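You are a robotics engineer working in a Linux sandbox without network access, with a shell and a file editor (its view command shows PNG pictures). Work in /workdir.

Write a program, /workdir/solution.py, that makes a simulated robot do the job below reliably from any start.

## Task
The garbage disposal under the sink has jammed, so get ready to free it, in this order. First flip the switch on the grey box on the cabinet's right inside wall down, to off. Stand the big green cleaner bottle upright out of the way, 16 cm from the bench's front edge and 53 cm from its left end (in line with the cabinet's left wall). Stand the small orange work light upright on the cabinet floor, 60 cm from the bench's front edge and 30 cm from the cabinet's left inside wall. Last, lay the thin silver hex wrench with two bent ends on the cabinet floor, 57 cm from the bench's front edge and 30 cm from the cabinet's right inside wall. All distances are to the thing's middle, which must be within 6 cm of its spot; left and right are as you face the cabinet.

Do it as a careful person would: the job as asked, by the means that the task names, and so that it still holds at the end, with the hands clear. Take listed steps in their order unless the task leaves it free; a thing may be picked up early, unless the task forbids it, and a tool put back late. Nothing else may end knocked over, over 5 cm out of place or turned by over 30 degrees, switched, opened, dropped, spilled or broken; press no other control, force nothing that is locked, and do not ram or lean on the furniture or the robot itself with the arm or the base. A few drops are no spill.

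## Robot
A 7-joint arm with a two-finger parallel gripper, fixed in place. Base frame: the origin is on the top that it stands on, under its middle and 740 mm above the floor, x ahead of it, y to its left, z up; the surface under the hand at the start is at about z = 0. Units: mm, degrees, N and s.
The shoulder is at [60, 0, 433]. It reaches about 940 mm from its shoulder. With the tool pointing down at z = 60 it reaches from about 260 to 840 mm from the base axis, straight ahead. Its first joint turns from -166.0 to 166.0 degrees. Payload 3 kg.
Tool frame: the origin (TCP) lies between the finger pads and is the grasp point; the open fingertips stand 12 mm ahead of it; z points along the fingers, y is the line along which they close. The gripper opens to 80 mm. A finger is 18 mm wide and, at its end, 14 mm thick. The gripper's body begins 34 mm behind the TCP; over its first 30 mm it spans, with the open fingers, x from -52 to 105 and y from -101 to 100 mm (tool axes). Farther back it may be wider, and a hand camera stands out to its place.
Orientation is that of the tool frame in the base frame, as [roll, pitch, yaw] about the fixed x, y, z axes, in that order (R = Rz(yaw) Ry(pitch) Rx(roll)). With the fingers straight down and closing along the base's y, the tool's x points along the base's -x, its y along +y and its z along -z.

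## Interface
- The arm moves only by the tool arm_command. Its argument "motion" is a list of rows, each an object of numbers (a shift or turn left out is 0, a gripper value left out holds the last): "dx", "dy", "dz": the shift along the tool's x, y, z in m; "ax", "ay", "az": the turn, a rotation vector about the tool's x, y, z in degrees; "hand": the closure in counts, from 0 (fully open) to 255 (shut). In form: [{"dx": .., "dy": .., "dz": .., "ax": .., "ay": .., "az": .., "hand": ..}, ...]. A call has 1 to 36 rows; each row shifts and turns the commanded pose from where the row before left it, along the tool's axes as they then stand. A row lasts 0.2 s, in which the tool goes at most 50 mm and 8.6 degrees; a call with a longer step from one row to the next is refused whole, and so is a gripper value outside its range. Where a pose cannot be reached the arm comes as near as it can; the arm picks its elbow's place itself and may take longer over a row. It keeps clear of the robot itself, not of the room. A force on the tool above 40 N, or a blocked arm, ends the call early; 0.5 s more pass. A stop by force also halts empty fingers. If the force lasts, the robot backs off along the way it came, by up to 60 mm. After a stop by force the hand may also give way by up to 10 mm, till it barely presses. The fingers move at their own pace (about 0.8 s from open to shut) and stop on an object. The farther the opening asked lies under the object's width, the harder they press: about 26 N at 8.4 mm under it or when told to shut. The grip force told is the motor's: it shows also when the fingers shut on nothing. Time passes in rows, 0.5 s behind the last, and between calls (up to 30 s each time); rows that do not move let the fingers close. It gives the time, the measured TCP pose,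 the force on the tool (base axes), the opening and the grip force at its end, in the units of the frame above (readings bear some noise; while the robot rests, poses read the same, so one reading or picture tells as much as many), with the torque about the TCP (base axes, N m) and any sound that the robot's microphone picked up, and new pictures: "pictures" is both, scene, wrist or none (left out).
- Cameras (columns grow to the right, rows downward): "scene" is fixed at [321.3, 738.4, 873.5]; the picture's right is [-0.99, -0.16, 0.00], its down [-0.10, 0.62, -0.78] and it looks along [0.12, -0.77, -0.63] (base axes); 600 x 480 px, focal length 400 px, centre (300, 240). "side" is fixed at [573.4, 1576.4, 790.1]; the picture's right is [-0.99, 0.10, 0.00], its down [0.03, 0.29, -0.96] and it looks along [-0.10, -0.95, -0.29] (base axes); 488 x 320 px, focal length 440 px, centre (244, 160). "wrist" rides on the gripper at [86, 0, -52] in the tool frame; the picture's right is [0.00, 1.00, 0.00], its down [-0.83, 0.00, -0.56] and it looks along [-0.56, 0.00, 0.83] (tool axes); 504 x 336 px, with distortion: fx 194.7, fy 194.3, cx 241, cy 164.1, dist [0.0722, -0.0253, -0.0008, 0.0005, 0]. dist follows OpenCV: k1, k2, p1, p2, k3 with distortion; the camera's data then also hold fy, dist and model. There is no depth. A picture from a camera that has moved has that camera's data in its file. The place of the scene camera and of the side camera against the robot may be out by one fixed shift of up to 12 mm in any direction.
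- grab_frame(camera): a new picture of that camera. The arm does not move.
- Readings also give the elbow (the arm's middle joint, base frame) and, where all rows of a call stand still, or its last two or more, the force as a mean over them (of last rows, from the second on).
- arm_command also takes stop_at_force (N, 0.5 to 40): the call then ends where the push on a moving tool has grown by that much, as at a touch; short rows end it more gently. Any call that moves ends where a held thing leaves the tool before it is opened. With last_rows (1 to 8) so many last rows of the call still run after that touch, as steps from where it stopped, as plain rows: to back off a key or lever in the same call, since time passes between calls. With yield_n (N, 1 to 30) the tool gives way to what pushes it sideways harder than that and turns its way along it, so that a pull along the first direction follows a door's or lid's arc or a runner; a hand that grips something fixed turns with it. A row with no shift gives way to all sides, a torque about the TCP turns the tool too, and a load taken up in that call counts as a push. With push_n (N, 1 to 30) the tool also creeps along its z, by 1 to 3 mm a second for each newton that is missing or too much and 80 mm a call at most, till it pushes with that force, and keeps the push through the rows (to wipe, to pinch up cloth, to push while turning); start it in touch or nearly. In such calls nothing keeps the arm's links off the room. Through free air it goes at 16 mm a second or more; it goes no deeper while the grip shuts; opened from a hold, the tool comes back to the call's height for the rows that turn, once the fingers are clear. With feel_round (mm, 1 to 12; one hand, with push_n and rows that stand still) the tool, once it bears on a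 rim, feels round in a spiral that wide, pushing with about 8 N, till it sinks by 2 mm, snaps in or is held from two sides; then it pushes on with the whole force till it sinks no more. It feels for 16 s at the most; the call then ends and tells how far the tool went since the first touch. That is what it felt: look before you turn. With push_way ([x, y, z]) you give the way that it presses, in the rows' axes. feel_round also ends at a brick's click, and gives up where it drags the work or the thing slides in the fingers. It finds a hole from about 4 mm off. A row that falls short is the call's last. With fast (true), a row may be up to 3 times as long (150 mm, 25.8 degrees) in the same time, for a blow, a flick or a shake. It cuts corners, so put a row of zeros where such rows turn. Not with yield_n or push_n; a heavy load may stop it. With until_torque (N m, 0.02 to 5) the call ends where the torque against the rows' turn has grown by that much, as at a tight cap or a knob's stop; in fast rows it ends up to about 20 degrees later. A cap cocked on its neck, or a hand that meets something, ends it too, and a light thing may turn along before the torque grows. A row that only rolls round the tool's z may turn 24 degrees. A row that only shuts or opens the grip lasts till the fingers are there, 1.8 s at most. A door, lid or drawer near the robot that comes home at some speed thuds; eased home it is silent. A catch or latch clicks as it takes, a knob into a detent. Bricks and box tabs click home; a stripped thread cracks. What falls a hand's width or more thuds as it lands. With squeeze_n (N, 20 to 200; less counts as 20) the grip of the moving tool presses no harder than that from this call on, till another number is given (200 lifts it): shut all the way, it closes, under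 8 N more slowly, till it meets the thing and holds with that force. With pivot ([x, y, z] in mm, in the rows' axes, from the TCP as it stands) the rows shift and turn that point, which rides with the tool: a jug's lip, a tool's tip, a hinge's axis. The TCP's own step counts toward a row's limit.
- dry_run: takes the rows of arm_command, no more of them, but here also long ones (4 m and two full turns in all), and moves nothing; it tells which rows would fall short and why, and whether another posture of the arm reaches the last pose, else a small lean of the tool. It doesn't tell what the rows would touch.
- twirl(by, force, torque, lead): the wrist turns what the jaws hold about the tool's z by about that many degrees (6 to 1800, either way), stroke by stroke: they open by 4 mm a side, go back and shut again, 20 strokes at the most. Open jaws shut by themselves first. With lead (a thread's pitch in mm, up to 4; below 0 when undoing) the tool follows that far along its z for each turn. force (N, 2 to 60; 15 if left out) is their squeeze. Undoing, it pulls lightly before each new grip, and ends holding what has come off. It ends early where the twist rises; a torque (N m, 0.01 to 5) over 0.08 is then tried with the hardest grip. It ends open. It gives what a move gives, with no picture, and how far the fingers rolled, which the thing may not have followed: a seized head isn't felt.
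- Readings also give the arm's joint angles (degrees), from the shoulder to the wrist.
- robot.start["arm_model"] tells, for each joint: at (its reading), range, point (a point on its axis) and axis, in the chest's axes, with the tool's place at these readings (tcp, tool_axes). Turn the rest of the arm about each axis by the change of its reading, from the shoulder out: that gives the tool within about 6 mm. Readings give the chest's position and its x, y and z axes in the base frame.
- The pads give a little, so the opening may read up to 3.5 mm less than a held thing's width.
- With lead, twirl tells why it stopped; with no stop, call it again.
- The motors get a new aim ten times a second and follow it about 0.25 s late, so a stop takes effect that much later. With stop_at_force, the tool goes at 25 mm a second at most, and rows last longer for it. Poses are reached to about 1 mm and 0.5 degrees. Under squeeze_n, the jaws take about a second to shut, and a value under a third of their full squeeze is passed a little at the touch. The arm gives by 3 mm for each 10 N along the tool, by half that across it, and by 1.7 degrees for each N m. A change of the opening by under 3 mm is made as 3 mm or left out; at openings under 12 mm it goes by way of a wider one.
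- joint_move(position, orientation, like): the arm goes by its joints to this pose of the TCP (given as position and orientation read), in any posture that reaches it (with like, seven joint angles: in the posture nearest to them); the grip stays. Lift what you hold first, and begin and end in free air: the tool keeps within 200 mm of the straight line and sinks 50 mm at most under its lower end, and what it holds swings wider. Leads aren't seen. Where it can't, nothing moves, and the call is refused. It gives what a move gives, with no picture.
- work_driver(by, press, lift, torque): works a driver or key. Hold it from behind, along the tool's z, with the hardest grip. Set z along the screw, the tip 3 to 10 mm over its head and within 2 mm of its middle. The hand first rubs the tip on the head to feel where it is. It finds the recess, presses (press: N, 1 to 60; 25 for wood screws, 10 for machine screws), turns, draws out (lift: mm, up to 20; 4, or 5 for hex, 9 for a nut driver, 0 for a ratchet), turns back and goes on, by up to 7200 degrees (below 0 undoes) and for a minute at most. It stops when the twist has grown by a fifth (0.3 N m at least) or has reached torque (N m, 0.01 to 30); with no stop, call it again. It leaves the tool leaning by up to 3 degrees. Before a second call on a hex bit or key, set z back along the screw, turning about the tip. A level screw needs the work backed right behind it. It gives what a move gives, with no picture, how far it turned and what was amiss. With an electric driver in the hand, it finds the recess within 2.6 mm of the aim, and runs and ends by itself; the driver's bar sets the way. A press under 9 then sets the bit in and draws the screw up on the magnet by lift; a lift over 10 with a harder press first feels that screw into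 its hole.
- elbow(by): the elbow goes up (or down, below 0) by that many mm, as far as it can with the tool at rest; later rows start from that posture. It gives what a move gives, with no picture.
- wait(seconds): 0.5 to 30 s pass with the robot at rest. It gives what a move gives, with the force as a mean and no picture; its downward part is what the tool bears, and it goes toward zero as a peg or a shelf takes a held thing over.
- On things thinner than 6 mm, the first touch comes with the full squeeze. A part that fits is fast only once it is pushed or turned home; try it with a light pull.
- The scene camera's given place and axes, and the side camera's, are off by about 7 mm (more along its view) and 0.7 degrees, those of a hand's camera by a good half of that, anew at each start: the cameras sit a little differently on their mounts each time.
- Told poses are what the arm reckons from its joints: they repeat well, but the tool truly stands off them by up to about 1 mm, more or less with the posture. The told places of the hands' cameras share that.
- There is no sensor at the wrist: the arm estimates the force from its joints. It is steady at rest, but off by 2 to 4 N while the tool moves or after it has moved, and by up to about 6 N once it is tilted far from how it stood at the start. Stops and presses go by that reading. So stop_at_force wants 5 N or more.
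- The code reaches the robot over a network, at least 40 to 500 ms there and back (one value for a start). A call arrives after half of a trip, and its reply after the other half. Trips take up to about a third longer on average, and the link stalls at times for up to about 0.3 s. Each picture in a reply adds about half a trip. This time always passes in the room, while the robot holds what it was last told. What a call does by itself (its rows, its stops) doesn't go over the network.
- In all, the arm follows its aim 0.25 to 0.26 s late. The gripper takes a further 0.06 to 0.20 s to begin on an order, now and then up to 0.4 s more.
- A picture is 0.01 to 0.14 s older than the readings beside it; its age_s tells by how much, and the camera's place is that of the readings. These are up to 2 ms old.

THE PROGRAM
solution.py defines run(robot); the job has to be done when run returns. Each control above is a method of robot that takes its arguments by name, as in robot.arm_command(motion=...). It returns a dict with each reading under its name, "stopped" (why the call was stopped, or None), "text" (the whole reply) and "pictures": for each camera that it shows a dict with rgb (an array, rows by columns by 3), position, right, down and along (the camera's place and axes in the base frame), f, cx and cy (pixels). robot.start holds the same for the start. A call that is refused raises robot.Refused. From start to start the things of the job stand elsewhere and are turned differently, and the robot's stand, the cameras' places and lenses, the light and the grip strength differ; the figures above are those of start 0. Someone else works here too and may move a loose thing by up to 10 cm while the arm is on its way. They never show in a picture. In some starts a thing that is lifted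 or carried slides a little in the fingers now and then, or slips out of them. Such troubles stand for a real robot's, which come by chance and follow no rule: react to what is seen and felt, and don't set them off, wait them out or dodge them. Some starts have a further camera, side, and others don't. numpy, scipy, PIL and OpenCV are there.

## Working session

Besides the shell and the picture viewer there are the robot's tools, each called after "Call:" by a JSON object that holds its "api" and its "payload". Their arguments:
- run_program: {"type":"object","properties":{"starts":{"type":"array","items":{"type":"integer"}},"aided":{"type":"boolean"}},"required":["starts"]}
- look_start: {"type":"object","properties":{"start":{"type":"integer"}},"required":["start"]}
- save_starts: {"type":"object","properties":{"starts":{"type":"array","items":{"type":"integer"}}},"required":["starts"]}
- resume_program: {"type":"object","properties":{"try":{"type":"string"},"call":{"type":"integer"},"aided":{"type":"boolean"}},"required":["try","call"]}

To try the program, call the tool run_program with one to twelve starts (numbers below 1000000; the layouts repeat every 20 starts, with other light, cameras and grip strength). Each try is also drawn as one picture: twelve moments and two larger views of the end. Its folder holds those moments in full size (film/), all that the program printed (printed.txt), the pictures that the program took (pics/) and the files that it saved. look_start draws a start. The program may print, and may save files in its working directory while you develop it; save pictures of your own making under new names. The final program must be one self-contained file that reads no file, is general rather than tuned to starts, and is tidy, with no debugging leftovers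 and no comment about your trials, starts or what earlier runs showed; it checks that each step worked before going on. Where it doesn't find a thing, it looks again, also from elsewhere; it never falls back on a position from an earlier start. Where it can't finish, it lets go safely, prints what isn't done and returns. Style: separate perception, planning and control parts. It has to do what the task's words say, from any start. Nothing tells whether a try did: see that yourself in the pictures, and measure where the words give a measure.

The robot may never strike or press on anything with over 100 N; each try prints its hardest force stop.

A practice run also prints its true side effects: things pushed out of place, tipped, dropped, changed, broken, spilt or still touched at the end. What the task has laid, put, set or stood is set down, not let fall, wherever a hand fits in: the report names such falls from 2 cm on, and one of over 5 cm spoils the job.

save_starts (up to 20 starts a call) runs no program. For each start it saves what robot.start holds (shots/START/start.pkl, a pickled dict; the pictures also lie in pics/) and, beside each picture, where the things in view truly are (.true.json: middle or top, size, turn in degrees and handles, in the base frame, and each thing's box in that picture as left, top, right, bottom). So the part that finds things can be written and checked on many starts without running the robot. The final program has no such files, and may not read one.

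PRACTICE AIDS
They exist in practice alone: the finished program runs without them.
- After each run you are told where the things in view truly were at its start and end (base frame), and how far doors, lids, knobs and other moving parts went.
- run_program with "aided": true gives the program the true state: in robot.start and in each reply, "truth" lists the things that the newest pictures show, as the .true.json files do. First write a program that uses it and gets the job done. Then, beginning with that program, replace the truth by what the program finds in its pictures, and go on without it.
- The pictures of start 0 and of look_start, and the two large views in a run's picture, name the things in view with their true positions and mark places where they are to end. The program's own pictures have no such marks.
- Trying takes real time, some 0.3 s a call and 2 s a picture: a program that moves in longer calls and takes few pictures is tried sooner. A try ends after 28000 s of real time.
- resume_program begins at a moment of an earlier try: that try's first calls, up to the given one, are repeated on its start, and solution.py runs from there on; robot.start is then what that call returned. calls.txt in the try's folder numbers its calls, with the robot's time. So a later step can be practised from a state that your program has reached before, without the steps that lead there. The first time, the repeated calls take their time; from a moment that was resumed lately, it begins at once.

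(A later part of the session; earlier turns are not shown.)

```bash
cd /workdir; ls; ls src dev runs; wc -l src/* dev/*.py; cat src/10_model.py src/30_kin.py
```

```text
dev
pics
runs
shots
solution.py
src
start0
viz
dev:
__pycache__
aided.py
diag.py
ex.py
fake.py
kin.py
lib.py
mk_aided.sh
t1.py
t2.py
t3.py
t4.py
t5.py
t6.py

runs:
002_start9
003_start15
004_start15

src:
10_model.py
30_kin.py
40_plan.py
50_ctrl.py
  190 src/10_model.py
  109 src/30_kin.py
  138 src/40_plan.py
   74 src/50_ctrl.py
   81 dev/aided.py
   14 dev/diag.py
   55 dev/ex.py
   25 dev/fake.py
   35 dev/kin.py
   82 dev/lib.py
   11 dev/t1.py
   20 dev/t2.py
   17 dev/t3.py
   14 dev/t4.py
   14 dev/t5.py
   34 dev/t6.py
  913 total
import itertools

import cv2
import numpy as np
from scipy import ndimage
from scipy.optimize import minimize
from scipy.spatial.transform import Rotation

# =============================================================================
# Model: sizes of the furniture, the things and the robot (mm, degrees)
# =============================================================================
# Cabinet frame: origin on the bench's front edge, in line with the cabinet's
# middle; u runs into the cabinet, v to the left, z up from the bench top.

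BENCH_HALF_WIDTH = 970
BENCH_DEPTH = 1100
WALL_V = 440                    # inside walls
STILE_V = 419                   # inner edges of the face frame
FRAME_U = (520, 539)            # front and back of the face frame
OPENING_TOP = 575
COUNTER_TOP = 763

BOTTLE_SPOT = np.array([160.0, BENCH_HALF_WIDTH - 530.0])
LIGHT_SPOT = np.array([600.0, WALL_V - 300.0])
WRENCH_SPOT = np.array([570.0, -WALL_V + 300.0])


def mirrored(low, high):
    """A box on the left and its twin on the right."""
    return [(low, high), ((low[0], -high[1], low[2]), (high[0], -low[1], high[2]))]


CARCASS = np.array(
    mirrored((520, WALL_V, 0), (BENCH_DEPTH, 458, 725))                      # side walls
    + mirrored((FRAME_U[0], STILE_V, 0), (FRAME_U[1], 458, 725))             # stiles
    + mirrored((478, 451, 15), (500, 905, 590))                              # open doors
    + [((501, -451, 592), (520, 451, 712)),                                  # false drawer
       ((520, -458, OPENING_TOP), (539, 458, 725)),                          # top rail
       ((493, -480, 725), (615, 480, COUNTER_TOP)),                          # counter front
       ((605, -420, 562), (1010, 355, 580)),                                 # sink bottom
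       ((605, -420, 562), (620, 355, COUNTER_TOP)),                          # sink front
       ((615, -45, 562), (1000, -22, COUNTER_TOP)),                          # sink divider
       ((615, 345, 562), (1000, 480, COUNTER_TOP)),                          # left of the sink
       ((615, -480, 562), (1000, -408, COUNTER_TOP)),                        # right of the sink
       ((1000, -480, 0), (BENCH_DEPTH, 480, COUNTER_TOP))], float)           # back
SWITCH_BOX = np.array([(599, -WALL_V, 243), (645, -354, 357)], float)
SWITCH_PIVOT = np.array([600.0, -389.0, 300.0])
DISPOSAL = (800, 165, 88, 226, 565)                   # cylinders: u, v, radius, bottom, top
KEEP_OUT = np.array([((850, -WALL_V, 0), (1000, WALL_V, 562)),               # plumbing and stores
                     ((740, -WALL_V, 0), (850, 70, 562)),
                     ((880, -300, COUNTER_TOP), (BENCH_DEPTH, 200, 1100)),   # taps
                     ((230, 630, 0), (480, BENCH_HALF_WIDTH, 285)),          # the bench's wings
                     ((230, -BENCH_HALF_WIDTH, 0), (480, -330, 110))], float)
CLUTTER_HEIGHT = 33             # hand tools and sponges lying about

BOTTLE_PROFILE = np.array([(0, 36), (20, 43), (60, 49), (110, 52), (160, 51), (200, 47),
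                           (220, 43), (240, 35), (252, 26), (258, 19)], float)   # height, radius
CAP_RADIUS, CAP_BOTTOM, CAP_TOP = 21.5, 260.0, 280.0
LIGHT_FOOT = (30.0, 25.0, 10.0)                       # half length, half width, top
LIGHT_BODY = (23.0, 15.0, 82.0)
LIGHT_TOP = 87.0
WRENCH_OUTLINE = np.array([(-55, -27), (-55, -6), (-49, 0), (49, 0), (55, 6), (55, 27)], float)
WRENCH_THICKNESS = 6.0

# The arm: modified Denavit-Hartenberg rows (a, d, alpha) and how its readings map onto them.
ARM_DH = [(0, 333, 0), (0, 0, -90), (0, 316, 90), (82.5, 0, 90), (-82.5, 384, -90), (0, 0, 90),
          (88, 0, 90)]
ARM_FOOT = (60.0, 0.0, 100.0)
JOINT_SIGN = np.array([1, 1, 1, -1, 1, -1, 1.0])
JOINT_OFFSET = np.array([0, 0, 0, 0, 0, 180, 45.0])
JOINT_LOW = np.array([-158, -93, -158, 14, -158, -28, -203.0])      # kept inside the hard limits
JOINT_HIGH = np.array([158, 93, 158, 170, 158, 173, 113.0])
TOOL_LENGTH = 207.0
FINGERTIP = 12.0
STAND_PLATE = np.array([(-195, -135, 70), (155, 212, 100)], float)  # base frame
STAND_POLE = (-155, 163, 30, 100, 1400)
ARM_COLUMN = (60, 0, 72, 100, 440)
HAND_CAMERA = np.array([86.0, 0.0, -52.0])                          # tool frame
HAND_CAMERA_AXIS = np.array([-0.562, 0.0, 0.827])

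# Spheres (x, y, z, radius) that cover the links, by link; link 7 is the tool frame.
LINK_SPHERES = {
    0: [(0, -75, 0, 60)],
    1: [(0, 0, 75, 60), (0, -120, 0, 60), (0, -170, 0, 60)],
    2: [(0, 0, -60, 57), (0, 0, -105, 60), (80, 60, 0, 57), (80, 20, 0, 57), (40, 30, -30, 57)],
    3: [(0, 0, 20, 57), (0, 0, 60, 57), (-80, 95, 0, 60), (-80, 60, 0, 57), (-40, 30, 30, 57)],
    4: [(0, 0, -220, 60), (0, 40, -180, 50), (0, 70, -140, 40), (0, 82, -100, 38),
        (0, 88, -55, 40), (0, 50, 0, 55), (0, 80, 0, 52)],
    5: [(0, 0, 0, 55), (45, 5, 0, 52), (88, 38, 0, 52), (88, -10, 0, 50)],
    6: [(0, 0, 70, 48), (35, 35, 82, 32), (52, 52, 85, 24)],
    7: [(0, y, z, 21) for y in (-80, -48, -16, 16, 48, 80) for z in (-55, -80)]
       + [(x, y, -44, 10) for x in (-10, 10) for y in (-91, 91)]
       + [(-38, 60, -62, 14), (-38, 45, -92, 14)]                   # cable
       + [(87, 0, -55, 21), (58, 0, -78, 13)],                      # camera and bracket
}
FINGER_SPHERES = [(7, 4, 9), (9, -10, 11), (13, -24, 13)]           # beyond the pad, z, radius


# =============================================================================
# Geometry
# =============================================================================

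def make_pose(position, rotation=np.eye(3)):
    pose = np.eye(4)
    pose[:3, :3] = rotation
    pose[:3, 3] = position
    return pose


def turn_z(degrees):
    c, s = np.cos(np.radians(degrees)), np.sin(np.radians(degrees))
    return np.array([[c, -s, 0], [s, c, 0], [0, 0, 1.0]])


def planar_pose(x, y, yaw):
    return make_pose((x, y, 0), turn_z(yaw))


def transform(pose, points):
    return np.asarray(points, float) @ pose[:3, :3].T + pose[:3, 3]


def tool_rotation(heading, dip=90.0, roll=0.0):
    """Fingers point along `heading`, `dip` below level; at roll 0 they close level, camera below."""
    h, d = np.radians(heading), np.radians(dip)
    z = np.array([np.cos(h) * np.cos(d), np.sin(h) * np.cos(d), -np.sin(d)])
    y = np.array([-np.sin(h), np.cos(h), 0.0])
    return np.stack([np.cross(y, z), y, z], axis=1) @ turn_z(roll)


def shifted(pose, offset):
    return make_pose(pose[:3, 3] + offset, pose[:3, :3])


def backed_off(pose, distance):
    return shifted(pose, -distance * pose[:3, 2])


def heading_of(vector):
    return np.degrees(np.arctan2(vector[1], vector[0]))


def wrapped(angle, period=360.0):
    return (angle + period / 2) % period - period / 2


def pose_gap(a, b):
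    """Distance and angle between two poses."""
    cosine = (np.trace(a[:3, :3].T @ b[:3, :3]) - 1) / 2
    return np.linalg.norm(b[:3, 3] - a[:3, 3]), np.degrees(np.arccos(np.clip(cosine, -1, 1)))


def poses_along(waypoints, step=20.0, turn=5.0):
    """Evenly spaced poses on the straight lines through the waypoints, without the first."""
    poses = []
    for a, b in zip(waypoints[:-1], waypoints[1:]):
        distance, angle = pose_gap(a, b)
        count = int(max(1, np.ceil(distance / step), np.ceil(angle / turn)))
        twist = Rotation.from_matrix(a[:3, :3].T @ b[:3, :3]).as_rotvec()
        parts = np.arange(1, count + 1) / count
        turns = Rotation.from_rotvec(parts[:, None] * twist).as_matrix()
        poses += [make_pose(a[:3, 3] + t * (b[:3, 3] - a[:3, 3]), a[:3, :3] @ r)
                  for t, r in zip(parts, turns)]
    return poses


def box_distance(points, boxes):
    """Signed distance from each point to the nearest of some axis-aligned boxes."""
    best = np.full(points.shape[:-1], np.inf, points.dtype)
    x, y, z = np.ascontiguousarray(np.moveaxis(points, -1, 0))
    for low, high in np.asarray(boxes, points.dtype):
        dx = np.maximum(low[0] - x, x - high[0])
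        dy = np.maximum(low[1] - y, y - high[1])
        dz = np.maximum(low[2] - z, z - high[2])
        outside = np.sqrt(np.maximum(dx, 0) ** 2 + np.maximum(dy, 0) ** 2 + np.maximum(dz, 0) ** 2)
        np.minimum(best, outside + np.minimum(np.maximum(np.maximum(dx, dy), dz), 0), out=best)
    return best


def cylinder_distance(points, cylinders):
    """Signed distance from each point to the nearest of some upright cylinders."""
    best = np.full(points.shape[:-1], np.inf, points.dtype)
    for x, y, radius, bottom, top in cylinders:
        dr = np.hypot(points[..., 0] - x, points[..., 1] - y) - radius
        dz = np.maximum(bottom - points[..., 2], points[..., 2] - top)
        outside = np.hypot(np.maximum(dr, 0), np.maximum(dz, 0))
        best = np.minimum(best, outside + np.minimum(np.maximum(dr, dz), 0))
    return best


# =============================================================================
# Planning: kinematics, clearance and paths
# =============================================================================

def link_frames(joints):
    """Frames of the seven links and the tool, in the base frame, for a batch of postures."""
    angles = np.radians(np.atleast_2d(joints) * JOINT_SIGN + JOINT_OFFSET)
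    cos, sin = np.cos(angles), np.sin(angles)
    frames = np.empty((len(angles), 8, 4, 4))
    current = make_pose(ARM_FOOT)
    for i, (a, d, alpha) in enumerate(ARM_DH):
        ca, sa = np.cos(np.radians(alpha)), np.sin(np.radians(alpha))
        step = np.tile([[0, 0, 0, a], [0, 0, -sa, -sa * d], [0, 0, ca, ca * d], [0, 0, 0, 1]],
                       (len(angles), 1, 1))
        step[:, :3, 0] = np.stack([cos[:, i], sin[:, i] * ca, sin[:, i] * sa], axis=1)
        step[:, :3, 1] = np.stack([-sin[:, i], cos[:, i] * ca, cos[:, i] * sa], axis=1)
        frames[:, i] = current = current @ step
    frames[:, 7] = current @ make_pose((0, 0, TOOL_LENGTH), turn_z(135))
    return frames


LEVER = 300.0                   # mm of shift that weigh as much as a radian of turn


def jacobians(frames):
    """How the tool moves with each joint: one row for each joint."""
    axes = frames[:, :7, :3, 2] * JOINT_SIGN[:, None]
    arms = (frames[:, 7:, :3, 3] - frames[:, :7, :3, 3]) / LEVER
    return np.concatenate([np.cross(axes, arms), axes], axis=2)


def swivel_directions(joints):
    """Unit joint motions that swing the elbow and leave the tool where it is."""
    return np.linalg.svd(jacobians(link_frames(joints)))[0][:, :, -1]


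def solve_postures(targets, seeds, iterations, bounded=True):
    """Least-norm inverse kinematics, as the arm does it. Gives the postures and which arrived."""
    joints = np.array(seeds, float, ndmin=2)
    for i in range(iterations + 1):
        frames = link_frames(joints)
        tool = frames[:, 7]
        twist = Rotation.from_matrix(targets[..., :3, :3] @ tool[:, :3, :3].transpose(0, 2, 1))
        error = np.hstack([(targets[..., :3, 3] - tool[:, :3, 3]) / LEVER, twist.as_rotvec()])
        arrived = np.abs(error).max(axis=1) < 2e-3
        if i == iterations or arrived.all():
            return joints, arrived
        jacobian = jacobians(frames)
        gram = jacobian.transpose(0, 2, 1) @ jacobian + 2e-4 * np.eye(6)
        step = np.degrees(jacobian @ np.linalg.solve(gram, error[..., None]))[..., 0]
        joints += step * np.minimum(1, 25 / (np.abs(step).max(axis=1, keepdims=True) + 1e-9))
        if bounded:
            joints = np.clip(joints, JOINT_LOW, JOINT_HIGH)


def robot_spheres(joints, opening):
    """Centres (base frame), radii and link numbers of the covering spheres; fingers count as 8."""
    frames = link_frames(joints)
    fingers = [(0, side * (opening / 2 + y), z, r) for y, z, r in FINGER_SPHERES for side in (-1, 1)]
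    centres, radii, links = [], [], []
    for link, spheres in {**LINK_SPHERES, 8: fingers}.items():
        spheres, frame = np.array(spheres, float), frames[:, min(link, 7)]
        centres.append(spheres[:, :3] @ frame[:, :3, :3].transpose(0, 2, 1) + frame[:, None, :3, 3])
        radii += list(spheres[:, 3])
        links += [link] * len(spheres)
    return np.concatenate(centres, axis=1), np.array(radii), np.array(links)


class Space:
    """What the robot has to keep clear of, for a given place of the cabinet."""

    def __init__(self, cabinet):
        self.cabinet = cabinet                  # pose of the cabinet frame in the base frame
        self.things = {}                        # name: upright cylinders
        self.switch_shift = np.zeros(3)

    @property
    def shoulder(self):
        return transform(np.linalg.inv(self.cabinet), ARM_FOOT)[:2]

    def clearance(self, joints, opening=80.0, touching=()):
        """Least gap for each posture. The fingers may reach the bench and things in `touching`."""
        centres, radii, links = robot_spheres(joints, opening)
        local = transform(np.linalg.inv(self.cabinet), centres).astype(np.float32)
        free = links < 8 if touching else links < 9
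        gap = np.minimum(box_distance(local, np.concatenate([CARCASS, KEEP_OUT])),
                         cylinder_distance(local, [DISPOSAL]))
        loose = {name: cylinder_distance(local, parts) for name, parts in self.things.items()}
        loose["switch"] = box_distance(local, [SWITCH_BOX + self.switch_shift])
        for name, distance in loose.items():
            if name not in touching:
                gap = np.minimum(gap, distance)
        gap[:, free] = np.minimum(gap[:, free], local[:, free, 2] - CLUTTER_HEIGHT)
        gap = np.minimum(gap, cylinder_distance(centres, [STAND_POLE]))
        outer = links >= 4
        gap[:, outer] = np.minimum(gap[:, outer], box_distance(centres[:, outer], [STAND_PLATE]))
        gap[:, outer] = np.minimum(gap[:, outer], cylinder_distance(centres[:, outer], [ARM_COLUMN]))
        gap -= radii + np.where(links < 7, 10, 0)       # the links' places are less sure
        wrist = (links >= 5) | ((links == 4) & (np.cumsum(links == 4) > 4))
        return np.minimum.reduce([gap.min(axis=1),
                                  self._own_gap(centres, radii, wrist, links <= 1) - 10,
                                  self._own_gap(centres, radii, links == 7, links == 4) + 10])

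    @staticmethod
    def _own_gap(centres, radii, first, second):
        apart = np.linalg.norm(centres[:, first, None] - centres[:, None, second], axis=-1)
        return (apart - radii[first, None] - radii[second]).min(axis=(1, 2))
```

```bash
cd /workdir; cat src/40_plan.py src/50_ctrl.py dev/aided.py dev/mk_aided.sh
```

```text
class Trouble(Exception):
    """A step could not be done as planned."""


class Planner:
    """Chooses postures for straight tool moves, and joint paths from one posture to another."""

    SWEEP = np.radians([650, 650, 500, 550, 250, 250, 110])     # rough mm moved for each degree

    def __init__(self, space):
        self.space = space
        self.random = np.random.default_rng(0)

    def rate(self, routes, starts, opening, touching):
        """Follows each route (a list of poses) from its posture: least gaps and costs."""
        joints = np.array(starts, float)
        gap = np.full(len(joints), np.inf)
        cost = np.zeros(len(joints))
        lengths = np.array([len(route) for route in routes])
        for step in range(lengths.max()):
            live = np.flatnonzero((gap > -5) & (lengths > step))
            if not len(live):
                break
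            targets = self.space.cabinet @ np.array([routes[i][step] for i in live])
            moved, arrived = solve_postures(targets, joints[live], 4, bounded=False)
            spare = np.minimum(moved - JOINT_LOW, JOINT_HIGH - moved).min(axis=1)
            jump = np.abs(moved - joints[live]).max(axis=1)
            here = self.space.clearance(moved, opening, touching)
            here[~arrived | (spare < -2) | (jump > 22)] = -np.inf
            gap[live] = np.minimum(gap[live], here)
            cost[live] += (np.clip(40 - here, 0, 60) + 2 * np.maximum(8 - spare, 0)
                           + 3 * np.maximum(jump - 8, 0)) / lengths[live]
            joints[live] = moved
        return gap, cost + 2 * np.maximum(25 - gap, 0)

    def postures(self, pose, near, count=24):
        """Different postures that put the tool at this pose."""
        seeds = self.random.uniform(JOINT_LOW + 15, JOINT_HIGH - 15, (5 * count, 7))
        seeds[:, 0] *= 0.7
        seeds[0] = near
        found, arrived = solve_postures(self.space.cabinet @ pose, seeds, 30)
        kept = []
        for joints in found[arrived]:
            if len(kept) < count and all(np.abs(joints - other).max() > 12 for other in kept):
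                kept.append(joints)
        return kept

    def choose(self, options, joints, opening, touching=(), least=3.0):
        """Ranks (option, first posture) pairs. An option is its waypoints and a penalty."""
        routes, starts, owners, known = [], [], [], {}
        for index, (waypoints, _) in enumerate(options):
            key = waypoints[0].round(3).tobytes()
            if key not in known:
                found = self.postures(waypoints[0], joints)
                free = self.space.clearance(found, opening) > 8 if found else []
                known[key] = list(itertools.compress(found, free))
            route = [waypoints[0]] + poses_along(waypoints, step=25.0, turn=6.0)
            routes += [route] * len(known[key])
            starts += known[key]
            owners += [index] * len(known[key])
        if not starts:
            return []
        gap, cost = self.rate(routes, starts, opening, touching)
        cost += np.array([options[index][1] for index in owners])
        cost += np.linalg.norm((np.array(starts) - joints) * self.SWEEP, axis=1) / 150
        return [(owners[i], starts[i]) for i in np.argsort(cost) if gap[i] >= least]

    def gap_along(self, waypoints, joints, opening, touching=()):
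        """Least gap if the tool goes through these waypoints from the present posture."""
        return self.rate([poses_along(waypoints)], [joints], opening, touching)[0][0]

    def joint_path(self, start, goal, opening):
        """Postures to go through, as far from everything as can be managed; None if no way."""
        ends = np.array([start, goal])
        end_gaps = self.space.clearance(ends, opening)
        for margin, tries in ((40, 250), (25, 400), (14, 600)):
            def free_part(a, b):
                count = int(np.linalg.norm((b - a) * self.SWEEP) / 20) + 1
                line = a + (b - a) * np.arange(1, count + 1)[:, None] / count
                from_ends = np.linalg.norm((line[:, None] - ends) * self.SWEEP, axis=2)
                needed = np.minimum(margin, (end_gaps - 2 + 0.08 * from_ends).min(axis=1))
                blocked = np.flatnonzero(self.space.clearance(line, opening) < needed)
                return (line, True) if not len(blocked) else (line[:blocked[0]], False)

            path = self._connect(start, goal, free_part, tries)
            if path is not None:
                return self._shorten(path, free_part)
        return None

    def _connect(self, start, goal, free_part, tries):
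        """Grows a random tree from either end until the two meet."""
        if free_part(start, goal)[1]:
            return [start, goal]
        trees = [([start], [None]), ([goal], [None])]

        def grow(tree, target, reach):
            nodes, parents = tree
            distances = np.linalg.norm((np.array(nodes) - target) * self.SWEEP, axis=1)
            parent = int(distances.argmin())
            share = min(1.0, reach / max(distances[parent], 1e-6))
            line, whole = free_part(nodes[parent], nodes[parent] + share * (target - nodes[parent]))
            stops = line[::-1][::6][::-1] if whole else line[:-1][::-1][::6][::-1]
            for node in stops:
                nodes.append(node)
                parents.append(parent)
                parent = len(nodes) - 1
            return len(stops) > 0, whole and share == 1.0

        def branch(tree):
            nodes, parents = tree
            chain, index = [], len(nodes) - 1
            while index is not None:
                chain.append(nodes[index])
                index = parents[index]
            return chain

        for attempt in range(tries):
            first, second = trees[attempt % 2], trees[1 - attempt % 2]
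            middle = start + self.random.uniform() * (goal - start)
            target = np.clip(middle + self.random.normal(size=7) * self.random.uniform(15, 70),
                             JOINT_LOW, JOINT_HIGH)
            if grow(first, target, 400)[0] and grow(second, first[0][-1], np.inf)[1]:
                return branch(trees[0])[::-1] + branch(trees[1])[1:]
        return None

    def _shorten(self, path, free_part):
        for _ in range(3):
            short, index = [path[0]], 0
            while index < len(path) - 1:
                index = next((far for far in range(len(path) - 1, index + 1, -1)
                              if free_part(path[index], path[far])[1]), index + 1)
                short.append(path[index])
            path = [a + t * (b - a) for a, b in zip(short[:-1], short[1:])
                    for t in (0, 1 / 3, 2 / 3)] + [short[-1]]
            path = path[::-1]
        return short


# =============================================================================
# Control
# =============================================================================

class Arm:
    """Moves the robot. Poses are given in the cabinet frame."""

    def __init__(self, robot, space):
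        self.robot, self.space = robot, space
        self.reading = robot.start
        self.aim = self._measured()             # the commanded pose, base frame

    def _measured(self):
        turn = Rotation.from_euler("xyz", self.reading["orientation"], degrees=True)
        return make_pose(self.reading["position"], turn.as_matrix())

    def _note(self, reading, aim):
        self.reading = reading
        distance, angle = pose_gap(aim, self._measured())
        on_aim = not reading["stopped"] and distance < 10 and angle < 4
        self.aim = aim if on_aim else self._measured()
        return on_aim

    @property
    def pose(self):
        return np.linalg.inv(self.space.cabinet) @ self.aim

    @property
    def joints(self):
        return np.array(self.reading["joint angles"], float)

    @property
    def opening(self):
        return self.reading["gripper_width"]

    def follow(self, waypoints, step=30.0, **options):
        """Goes through the waypoints in straight lines. Tells whether it got to the last."""
        poses = poses_along([self.aim] + [self.space.cabinet @ pose for pose in waypoints],
                            step=step, turn=step / 5)
        for first in range(0, len(poses), 36):
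            part, rows = poses[first:first + 36], []
            for before, after in zip([self.aim] + part, part):
                change = np.linalg.inv(before) @ after
                twist = Rotation.from_matrix(change[:3, :3]).as_rotvec(degrees=True)
                rows.append(dict(zip(("dx", "dy", "dz", "ax", "ay", "az"),
                                     map(float, [*change[:3, 3] / 1000, *twist]))))
            if not self._note(self.robot.arm_command(motion=rows, **options), part[-1]):
                return False
        return True

    def swing(self, path):
        """Goes through the postures of a joint path in short hops. Tells whether it arrived."""
        for before, after in zip(path[:-1], path[1:]):
            hops = int(np.abs((after - before) / [25, 25, 30, 25, 50, 40, 70]).max()) + 1
            for joints in np.linspace(before, after, hops + 1)[1:]:
                aim = link_frames(joints)[0, 7]
                angles = Rotation.from_matrix(aim[:3, :3]).as_euler("xyz", degrees=True)
                try:
                    reading = self.robot.joint_move(position=aim[:3, 3].tolist(),
                                                    orientation=angles.tolist(), like=joints.tolist())
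                except self.robot.Refused:
                    return False
                if not self._note(reading, aim) or np.abs(self.joints - joints).max() > 15:
                    return False
        return True

    def set_opening(self, width):
        counts = int(round(255 * (1 - np.clip(width / 80, 0, 1))))
        self._note(self.robot.arm_command(motion=[{"hand": counts}]), self.aim)

    def picture(self, camera):
        return self.robot.grab_frame(camera=camera)["pictures"][camera]


from lib import frame_of
import time
class Log:
    def __init__(s,robot): s.r=robot; s.start=robot.start; s.Refused=robot.Refused; s.n=0; s.last=robot.start
    def __getattr__(s,name):
        f=getattr(s.r,name)
        def g(**k):
            s.n+=1
            try: r=f(**k)
            except s.Refused as x: print(s.n,name,'REFUSED',x); raise
            s.last=r
            if 'position' in r:
                extra=[l for l in r['text'].split('\n') if l.split(':')[0] not in('clock','position','orientation','ft_force','ft_torque','gripper_width','grasp_force','joint angles','elbow','chest position','chest axes',"joints allow a turn about the tool's z of",'pictures')]
                if name!='joint_move' or extra or np.abs(np.array(k['like'])-r['joint angles']).max()>4:
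                    print(s.n,name[:5],'t',r['clock'],transform(np.linalg.inv(s.C),r['position']).round(1).tolist(),'q',np.round(r['joint angles']).astype(int).tolist(),'F',r['ft_force'],'w',r['gripper_width'],r['grasp_force'],extra or '',np.round(k['like']) if 'like' in k else '')
            return r
        return g
def run(robot):
    robot=Log(robot)
    th={t['name']:t for t in robot.start['truth']}
    C=frame_of(th); robot.C=C; Ci=np.linalg.inv(C); yaw0=heading_of(C[:3,0])
    sp=Space(C); pl=Planner(sp); arm=Arm(robot,sp); seen={}
    def note(r):
        for t in r.get('truth',[]):
            if 'centre' in t:
                v=(transform(Ci,t['centre']),t.get('yaw',0)-yaw0,t.get('tilt'),t.get('now'))
                if t['name'] in seen and (np.abs(seen[t['name']][0]-v[0]).max()>2): print('  MOVED',t['name'],seen[t['name']],v)
                seen[t['name']]=v
        if 'green cleaner bottle' in seen: b=seen['green cleaner bottle'][0]; sp.things['bottle']=[(b[0],b[1],52,0,235),(b[0],b[1],24,0,280)]
        if 'work light' in seen: b=seen['work light'][0]; sp.things['light']=[(b[0],b[1],39,0,87)]
    def look(c='wrist'): arm.picture(c); note(robot.last)
    note(robot.start)
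    def reach(options,opening,touching=()):
        t=time.time(); ranked=pl.choose(options,arm.joints,opening,touching); t1=time.time()
        for i,q in ranked[:4]:
            path=pl.joint_path(arm.joints,q,opening)
            print('plan',len(ranked),i,q.round(),'t',round(t1-t,1),round(time.time()-t1,1),None if path is None else len(path),'gap',pl.gap_along(options[i][0],q,opening,touching) if len(options[i][0])>1 else '')
            if path is not None and arm.swing(path): return i
        raise Trouble('no way')
    P=lambda p,*a: make_pose(p,tool_rotation(*a))
    if arm.pose[0,3]>520:
        w=[shifted(arm.pose,(-30,0,45)),P((640,arm.pose[1,3],830),heading_of(arm.pose[:3,1])-90,65),P((400,arm.pose[1,3],830),heading_of(arm.pose[:3,1])-90,80)]
        print('escape gap',pl.gap_along([arm.pose]+w,arm.joints,80)); arm.follow(w)
    reach([([P((370,0,560),0,90)],0)],80); look()
    reach([([P((250,280,480),90,90)],0)],80); look()
    # switch
    arm.set_opening(0)
    def tipP(p,az,dip): return backed_off(P(p,az,dip,90),12)
    opts=[([tipP((545,-330,335),az,dip),tipP((565,-365,335),az,dip),tipP((584,-400,335),az,dip),tipP((584,-400,305),az,dip)],0) for az in(-65,) for dip in(15,)]
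    w=opts[reach(opts,0,('switch',))][0]; look()
    arm.follow([w[1]]); look(); arm.follow([w[2]],step=10); look(); print(seen['disposal switch'])
    for z in(322,316,312,308):
        arm.follow([tipP((584,-400,z),-65,15)],step=4,stop_at_force=12); look(); print(z,seen['disposal switch'])
        if seen['disposal switch'][3]<-20: break
    arm.follow([w[2],w[1]],step=15); look(); arm.follow([w[0]]); look()
    arm.set_opening(70)
    # bottle
    def bottle_route(b,az,dip,roll,off):
        d=np.array([np.cos(np.radians(az)),np.sin(np.radians(az)),0]); g=np.array([b[0],b[1],271.])
        end=heading_of(BOTTLE_SPOT-sp.shoulder)+off; e=np.array([np.cos(np.radians(end)),np.sin(np.radians(end)),0]); s=np.array([*BOTTLE_SPOT,271.])
        mix=lambda t:az+t*(end-az)
        return [P(g-100*d+(0,0,5),az,dip,roll),P(g,az,dip,roll),P(g+(0,0,30),az,dip,roll),P((620,340,311),mix(.05),dip,roll),P((570,335,376),mix(.15),dip,roll),P((450,340,376),mix(.4),dip,roll),P((300,400,376),mix(.75),dip,roll),P(s+(0,0,60),end,dip,roll),P(s+(0,0,20),end,dip,roll),P(s-(0,0,3),end,dip,roll),P(s-80*e+(0,0,20),end,dip,roll)]
    keys=[(az,dip,roll,off) for az in(32,) for dip,roll in((30,0),(45,0),(10,180),(30,180),(45,180)) for off in(-25,0)]
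    k=keys[reach([(bottle_route(seen['green cleaner bottle'][0],*k),0) for k in keys],70,('bottle',))]; print(k); look()
    w=bottle_route(seen['green cleaner bottle'][0],*k)
    arm.follow(w[:2],step=15); look(); arm.set_opening(0); look()
    for i in range(2,9): arm.follow([w[i]],step=15); look()
    arm.follow([w[9]],step=5,stop_at_force=6); look(); arm.set_opening(70); arm.follow([w[10]],step=15); look()
    for name,key,z,spot,op,lift in(('work light','light',66,LIGHT_SPOT,75,45),('offset hex wrench','wrench',14,WRENCH_SPOT,35,45)):
        look('scene')
        def route(b,yaw,turn,end):
            g=np.array([b[0],b[1],z]); s=np.array([*spot,z]); h=yaw+turn; e=heading_of(spot-sp.shoulder)+end
            return [P(g+(0,0,90),h),P(g,h),P(g+(0,0,lift),h),P((g+s)/2+(30,0,lift),h+wrapped(e-h)/2),P(s+(0,0,lift),e),P(s+(0,0,15),e),P(s-(0,0,2),e),P(s+(0,0,80),e)]
        arm.set_opening(op)
        keys=[(turn,end) for turn in((0,90,180,270) if key=='light' else (0,180)) for end in(0,)]
        k=keys[reach([(route(*seen[name][:2],*k),0) for k in keys],op,(key,))]; print(k); look()
        w=route(*seen[name][:2],*k)
        arm.follow(w[:2],step=15); look(); arm.set_opening(0); look()
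        for i in range(2,6): arm.follow([w[i]],step=15); look()
        arm.follow([w[6]],step=5,stop_at_force=6); arm.set_opening(op); arm.follow([w[7]],step=15); look()
    reach([([P((370,0,560),0,90)],0)],80); look()
cd /workdir; (echo "import sys; sys.path.insert(0,'/workdir/dev')"; cat src/10_model.py src/30_kin.py src/40_plan.py src/50_ctrl.py dev/aided.py) > solution.py
```

```bash
cd /workdir; cat dev/lib.py dev/t2.py dev/diag.py dev/t6.py dev/fake.py
```

```text
import pickle, json, numpy as np, cv2, glob, os
def load(i): return pickle.load(open(f'/workdir/shots/{i}/start.pkl','rb'))
def truth(i):
    th={}
    for f in glob.glob(f'/workdir/shots/{i}/pics/*.true.json'):
        for t in json.load(open(f))['things']: th[t['name']]=t
    return th
def frame_of(th):
    t=th['sink cabinet floor']; a=np.radians(t['yaw']+90)
    R=np.array([[np.cos(a),-np.sin(a),0],[np.sin(a),np.cos(a),0],[0,0,1]])
    o=np.array(t['top'])-R@np.array([600,-100,0.])
    T=np.eye(4); T[:3,:3]=R; T[:3,3]=o
    return T
def frame(i): return frame_of(truth(i%20))
def tf(T,P): return np.asarray(P,float)@T[:3,:3].T+T[:3,3]
def project(p,P):
    d=np.asarray(P,float)-p['position']
    z=d@np.array(p['along']); z=np.where(z<1,np.nan,z)
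    x=d@np.array(p['right'])/z; y=d@np.array(p['down'])/z
    if 'dist' in p:
        k1,k2,p1,p2,k3=p['dist']; r2=x*x+y*y
        r2=np.where(r2>3.2,np.nan,r2)
        g=1+k1*r2+k2*r2*r2+k3*r2**3
        x,y=x*g+2*p1*x*y+p2*(r2+2*x*x), y*g+p1*(r2+2*y*y)+2*p2*x*y
    return np.stack([p['f']*x+p['cx'],p.get('fy',p['f'])*y+p['cy']],-1)
def ray(p,uv):
    uv=np.asarray(uv,float).reshape(-1,1,2)
    K=np.array([[p['f'],0,p['cx']],[0,p.get('fy',p['f']),p['cy']],[0,0,1]])
    n=cv2.undistortPointsIter(uv,K,np.array(p.get('dist',np.zeros(5)),float),None,None,(3,50,1e-9)).reshape(-1,2)
    d=n[:,:1]*np.array(p['right'])+n[:,1:]*np.array(p['down'])+np.array(p['along'])
    return d/np.linalg.norm(d,axis=1,keepdims=True)
def sample(p,P):
    uv=np.nan_to_num(project(p,P),nan=-100).astype(np.float32)
    return cv2.remap(np.ascontiguousarray(p['rgb'][...,::-1]),uv[...,0],uv[...,1],cv2.INTER_CUBIC)
def loadpic(f):
    p=json.load(open(f.replace('.png','.json')))
    for k in('position','right','down','along'): p[k]=np.array(p[k])
    p['rgb']=cv2.imread(f)[...,::-1].copy(); return p
def plane(p,T,axis,val,ra,rb,step=2,grid=100):
    """axis 0: front plane (cols v desc, rows z desc); 2: floor (cols v desc, rows u desc); 1: side (cols u asc, rows z desc)"""
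    a=np.arange(ra[0],ra[1],step*np.sign(ra[1]-ra[0])); b=np.arange(rb[0],rb[1],step*np.sign(rb[1]-rb[0]))
    A,B=np.meshgrid(a,b); V=np.full_like(A,val,dtype=float)
    P=np.stack({0:(V,A,B),2:(B,A,V),1:(A,V,B)}[axis],-1)
    im=sample(p,tf(T,P))
    if grid:
        o=im.copy()
        for k,x in enumerate(a):
            if abs(x-round(x/grid)*grid)<step/2: o[:,k]=(0,255,255); cv2.putText(im,str(int(round(x))),(k+2,10),0,0.35,(0,255,255),1); cv2.putText(o,str(int(round(x))),(k+2,10),0,0.35,(0,255,255),1)
        for k,x in enumerate(b):
            if abs(x-round(x/grid)*grid)<step/2: o[k]=(0,255,255); cv2.putText(im,str(int(round(x))),(2,k-2),0,0.35,(0,255,255),1); cv2.putText(o,str(int(round(x))),(2,k-2),0,0.35,(0,255,255),1)
        im=cv2.addWeighted(im,.75,o,.25,0)
    return im
def gam(im,g=0.6): return (255*(im/255.)**g).astype(np.uint8)
def big(p,k,g=0.7): return gam(cv2.resize(p['rgb'][...,::-1],None,fx=k,fy=k,interpolation=cv2.INTER_CUBIC),g)
def poly(im,p,P,k,col=(0,255,0)):
    uv=(project(p,P)+0.5)*k-0.5
    for a,b in zip(uv[:-1],uv[1:]):
        if np.isfinite(a).all() and np.isfinite(b).all() and np.abs(a).max()<5000 and np.abs(b).max()<5000: cv2.line(im,tuple(a.round().astype(int)),tuple(b.round().astype(int)),col,1)
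def seg(im,p,C,a,b,k,col=(0,255,0)): poly(im,p,tf(C,np.linspace(a,b,30)),k,col)
def box(im,p,C,lo,hi,k,col=(0,255,0)):
    c=np.array([lo,hi],float)
    for ax in range(3):
        o=[a for a in range(3) if a!=ax]
        for i in(0,1):
            for j in(0,1):
                a=np.zeros(3); a[o[0]]=c[i,o[0]]; a[o[1]]=c[j,o[1]]; b=a.copy(); a[ax]=c[0,ax]; b[ax]=c[1,ax]
                seg(im,p,C,a,b,k,col)
def cyl(im,p,C,c,r,z0,z1,k,col=(0,255,255)):
    t=np.linspace(0,2*np.pi,40)
    for z in(z0,z1): poly(im,p,tf(C,np.stack([c[0]+r*np.cos(t),c[1]+r*np.sin(t),0*t+z],1)),k,col)
def tri(obs):
    """obs: list of (pic, C, uv) -> point in the cabinet frame"""
    A=np.zeros((3,3)); b=np.zeros(3); L=[]
    for p,C,uv in obs:
        Ci=np.linalg.inv(C); o=tf(Ci,p['position']); d=Ci[:3,:3]@ray(p,uv)[0]; M=np.eye(3)-np.outer(d,d); A+=M; b+=M@o; L.append((M,o))
    x=np.linalg.solve(A,b); return x.round(1),[round(float(np.linalg.norm(M@(x-o))),1) for M,o in L]
def grid(ims,n,size=None):
    h=max(i.shape[0] for i in ims); w=max(i.shape[1] for i in ims); out=[]
    for i in ims:
        o=np.zeros((h,w,3),np.uint8); o[:i.shape[0],:i.shape[1]]=i if i.ndim==3 else i[...,None]; out.append(o)
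    while len(out)%n: out.append(out[0]*0)
    return np.vstack([np.hstack(out[k:k+n]) for k in range(0,len(out),n)])
import numpy as np,time
exec(open('../src/10_model.py').read()+open('../src/30_kin.py').read())
np.set_printoptions(suppress=True,linewidth=200)
ST={f'{a}/{v}':np.linalg.inv(planar_pose(120,v,a)) for a in(0,45) for v in(-100,-150,-200)}
rng=np.random.default_rng(0)
def best(sp,pose,opening,touching,n=120):
    seeds=rng.uniform(JOINT_LOW,JOINT_HIGH,(n,7))
    q,ok=solve_postures(sp.cabinet@pose,seeds,40)
    if not ok.any(): return -99,None
    q=q[ok]; c=sp.clearance(q,opening,touching); k=c.argmax(); return c[k],q[k]
if __name__=='__main__':
  for name in ['0/-100','0/-200','45/-100']:
    sp=Space(ST[name]); print(name)
    for dip in(0,15,30,45,60):
      for roll in(0,180):
        out=[]
        for az in(25,30,35,40,45):
            c,q=best(sp,make_pose((722,355,272),tool_rotation(az,dip,roll)),60,('bottle',)); out.append((c,q))
        k=np.argmax([o[0] for o in out])
        print(' dip',dip,'roll',roll,[round(o[0]) for o in out],None if out[k][1] is None else out[k][1].round())
from t2 import *
exec(open('../src/40_plan.py').read())
P=lambda p,*a: make_pose(p,tool_rotation(*a))
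def trace(sp,w,qs,opening,touching):
    route=[w[0]]+poses_along(w,25,6); q=np.array(qs); res=[None]*len(q); mg=np.full(len(q),99.)
    for s,p in enumerate(route):
        m,ok=solve_postures(sp.cabinet@p,q,4,False); sparej=np.minimum(m-JOINT_LOW,JOINT_HIGH-m); j=np.abs(m-q).max(1); g=sp.clearance(m,opening,touching)
        for i in range(len(q)):
            if res[i] is None:
                why='ik' if not ok[i] else f'lim{sparej[i].argmin()+1}' if sparej[i].min()<-2 else 'jump' if j[i]>22 else 'gap' if g[i]<3 else None
                if why: res[i]=(s/len(route),why,p[:3,3].round().tolist(),m[i].round().tolist(),qs[i].round().tolist())
                mg[i]=min(mg[i],g[i])
        q=m
    return sorted([r or (1+mg[i]/1000,'ok',round(mg[i]),q[i].round().tolist(),qs[i].round().tolist()) for i,r in enumerate(res)],key=lambda r:-r[0])
from diag import *
import sys
def beam(sp,starts,rots,points,free,opening,touching,width=120):
    q=np.array(starts); R=np.array(rots); cost=np.zeros(len(q)); gap=np.full(len(q),99.); hist=[]
    for p,f in zip(points,free):
        moves=list(itertools.product((-5,0,5),(-6,0,6))) if f else [(0,0)]
        n=swivel_directions(q)
        par=np.tile(np.arange(len(q)),len(moves)); 
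        seeds=np.concatenate([q+s*n for _,s in moves]); Rn=np.concatenate([turn_z(h)@R for h,_ in moves]); ex=np.repeat([abs(h)*0.1+abs(s)*0.3 for h,s in moves],len(q))
        T=np.tile(np.eye(4),(len(par),1,1)); T[:,:3,:3]=Rn; T[:,:3,3]=p
        m,ok=solve_postures(sp.cabinet@T,seeds,4,False)
        spare=np.minimum(m-JOINT_LOW,JOINT_HIGH-m).min(1); jump=np.abs(m-q[par]).max(1); g=sp.clearance(m,opening,touching)
        ok&=(spare>-2)&(jump<18)&(g>2)
        c=cost[par]+ex+np.clip(35-g,0,60)**2/20+2*np.maximum(6-spare,0)+np.maximum(jump-8,0)
        idx=np.flatnonzero(ok)
        if not len(idx): return len(hist),None
        idx=idx[np.argsort(c[idx])]; _,first=np.unique(np.round(m[idx]/12),axis=0,return_index=True); idx=idx[np.sort(first)][:width]
        q,R,cost=m[idx],Rn[idx],c[idx]; hist.append((par[idx],q,g[idx],R))
    k=cost.argmin(); out=[]
    for par,qq,g,R in hist[::-1]: out.append((qq[k],g[k],heading_of(R[k][:,2]))); k=par[k]
    return cost.min(),out[::-1]
if __name__=='__main__':
  for name in ['0/-100','45/-100','0/-200']:
    sp=Space(ST[name]); pl=Planner(sp); print(name)
    for dip,roll in((30,0),(38,0),(45,0),(0,180),(30,180),(45,180)):
        az=32; d=np.array([np.cos(np.radians(az)),np.sin(np.radians(az)),0]); g=np.array([722,355,271.]); s=np.array([*BOTTLE_SPOT,271.])
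        A=[p[:3,3] for p in poses_along([make_pose(x) for x in(g-90*d,g,g+(0,0,28))],25)]
        B=[p[:3,3] for p in poses_along([make_pose(x) for x in(g+(0,0,28),(620,340,299),(570,335,376),(450,340,376),(300,420,376),s+(0,0,50))],25)]
        C=[s+(0,0,25),s]
        qs=pl.postures(P(g-90*d,az,dip,roll),np.zeros(7),60); t=time.time()
        if not qs: continue
        c,out=beam(sp,qs,[tool_rotation(az,dip,roll)]*len(qs),A+B+C,[0]*len(A)+[1]*len(B)+[0,0],60,('bottle',))
        print(' ',dip,roll,round(c),round(time.time()-t,1))
        if out: print('    gaps',[round(o[1]) for o in out],'\n    head',[round(o[2]) for o in out][::4],out[0][0].round(),out[len(out)//2][0].round(),out[-1][0].round())
"""kinematic stand-in for the robot, for checking plans offline"""
import sys,importlib.util,numpy as np
from lib import *
from scipy.spatial.transform import Rotation
def module():
    spec=importlib.util.spec_from_file_location('sol','/workdir/solution.py'); m=importlib.util.module_from_spec(spec); spec.loader.exec_module(m); return m
class Fake:
    class Refused(Exception): pass
    def __init__(s,m,i):
        s.m=m; s.start=load(i); s.truth=list(truth(i).values()); s.q=np.array(s.start['joint angles']); s.w=80.; s.T=m.link_frames(s.q)[0,7]; s.t=0
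        C=frame(i); s.truth.append({'name':'disposal switch','centre':[0,0,0],'now':-25}); s.start['truth']=s.truth
    def rd(s):
        T=s.m.link_frames(s.q)[0,7]
        return dict(position=T[:3,3].tolist(),orientation=Rotation.from_matrix(T[:3,:3]).as_euler('xyz',degrees=True).tolist(),stopped=None,text='clock: 0',clock=round(s.t,1),ft_force=[0,0,0],gripper_width=s.w,grasp_force=0,truth=s.truth,**{'joint angles':s.q.tolist()})
    def arm_command(s,motion,**k):
        for r in motion:
            if 'hand' in r: s.w=80*(1-r['hand']/255)
            s.T=s.T@s.m.make_pose([1000*r.get(a,0) for a in('dx','dy','dz')],Rotation.from_rotvec([r.get(a,0) for a in('ax','ay','az')],degrees=True).as_matrix())
            s.q=s.m.solve_postures(s.T,s.q,6,False)[0][0]; s.t+=.2
        return s.rd()
    def joint_move(s,position,orientation,like): s.q=np.array(like); s.T=s.m.link_frames(s.q)[0,7]; s.t+=1.2; return s.rd()
    def grab_frame(s,camera): return dict(pictures={camera:None},truth=s.truth)
if __name__=='__main__':
    m=module()
    for i in sys.argv[1:]: print('=====',i); m.run(Fake(m,int(i)))
```

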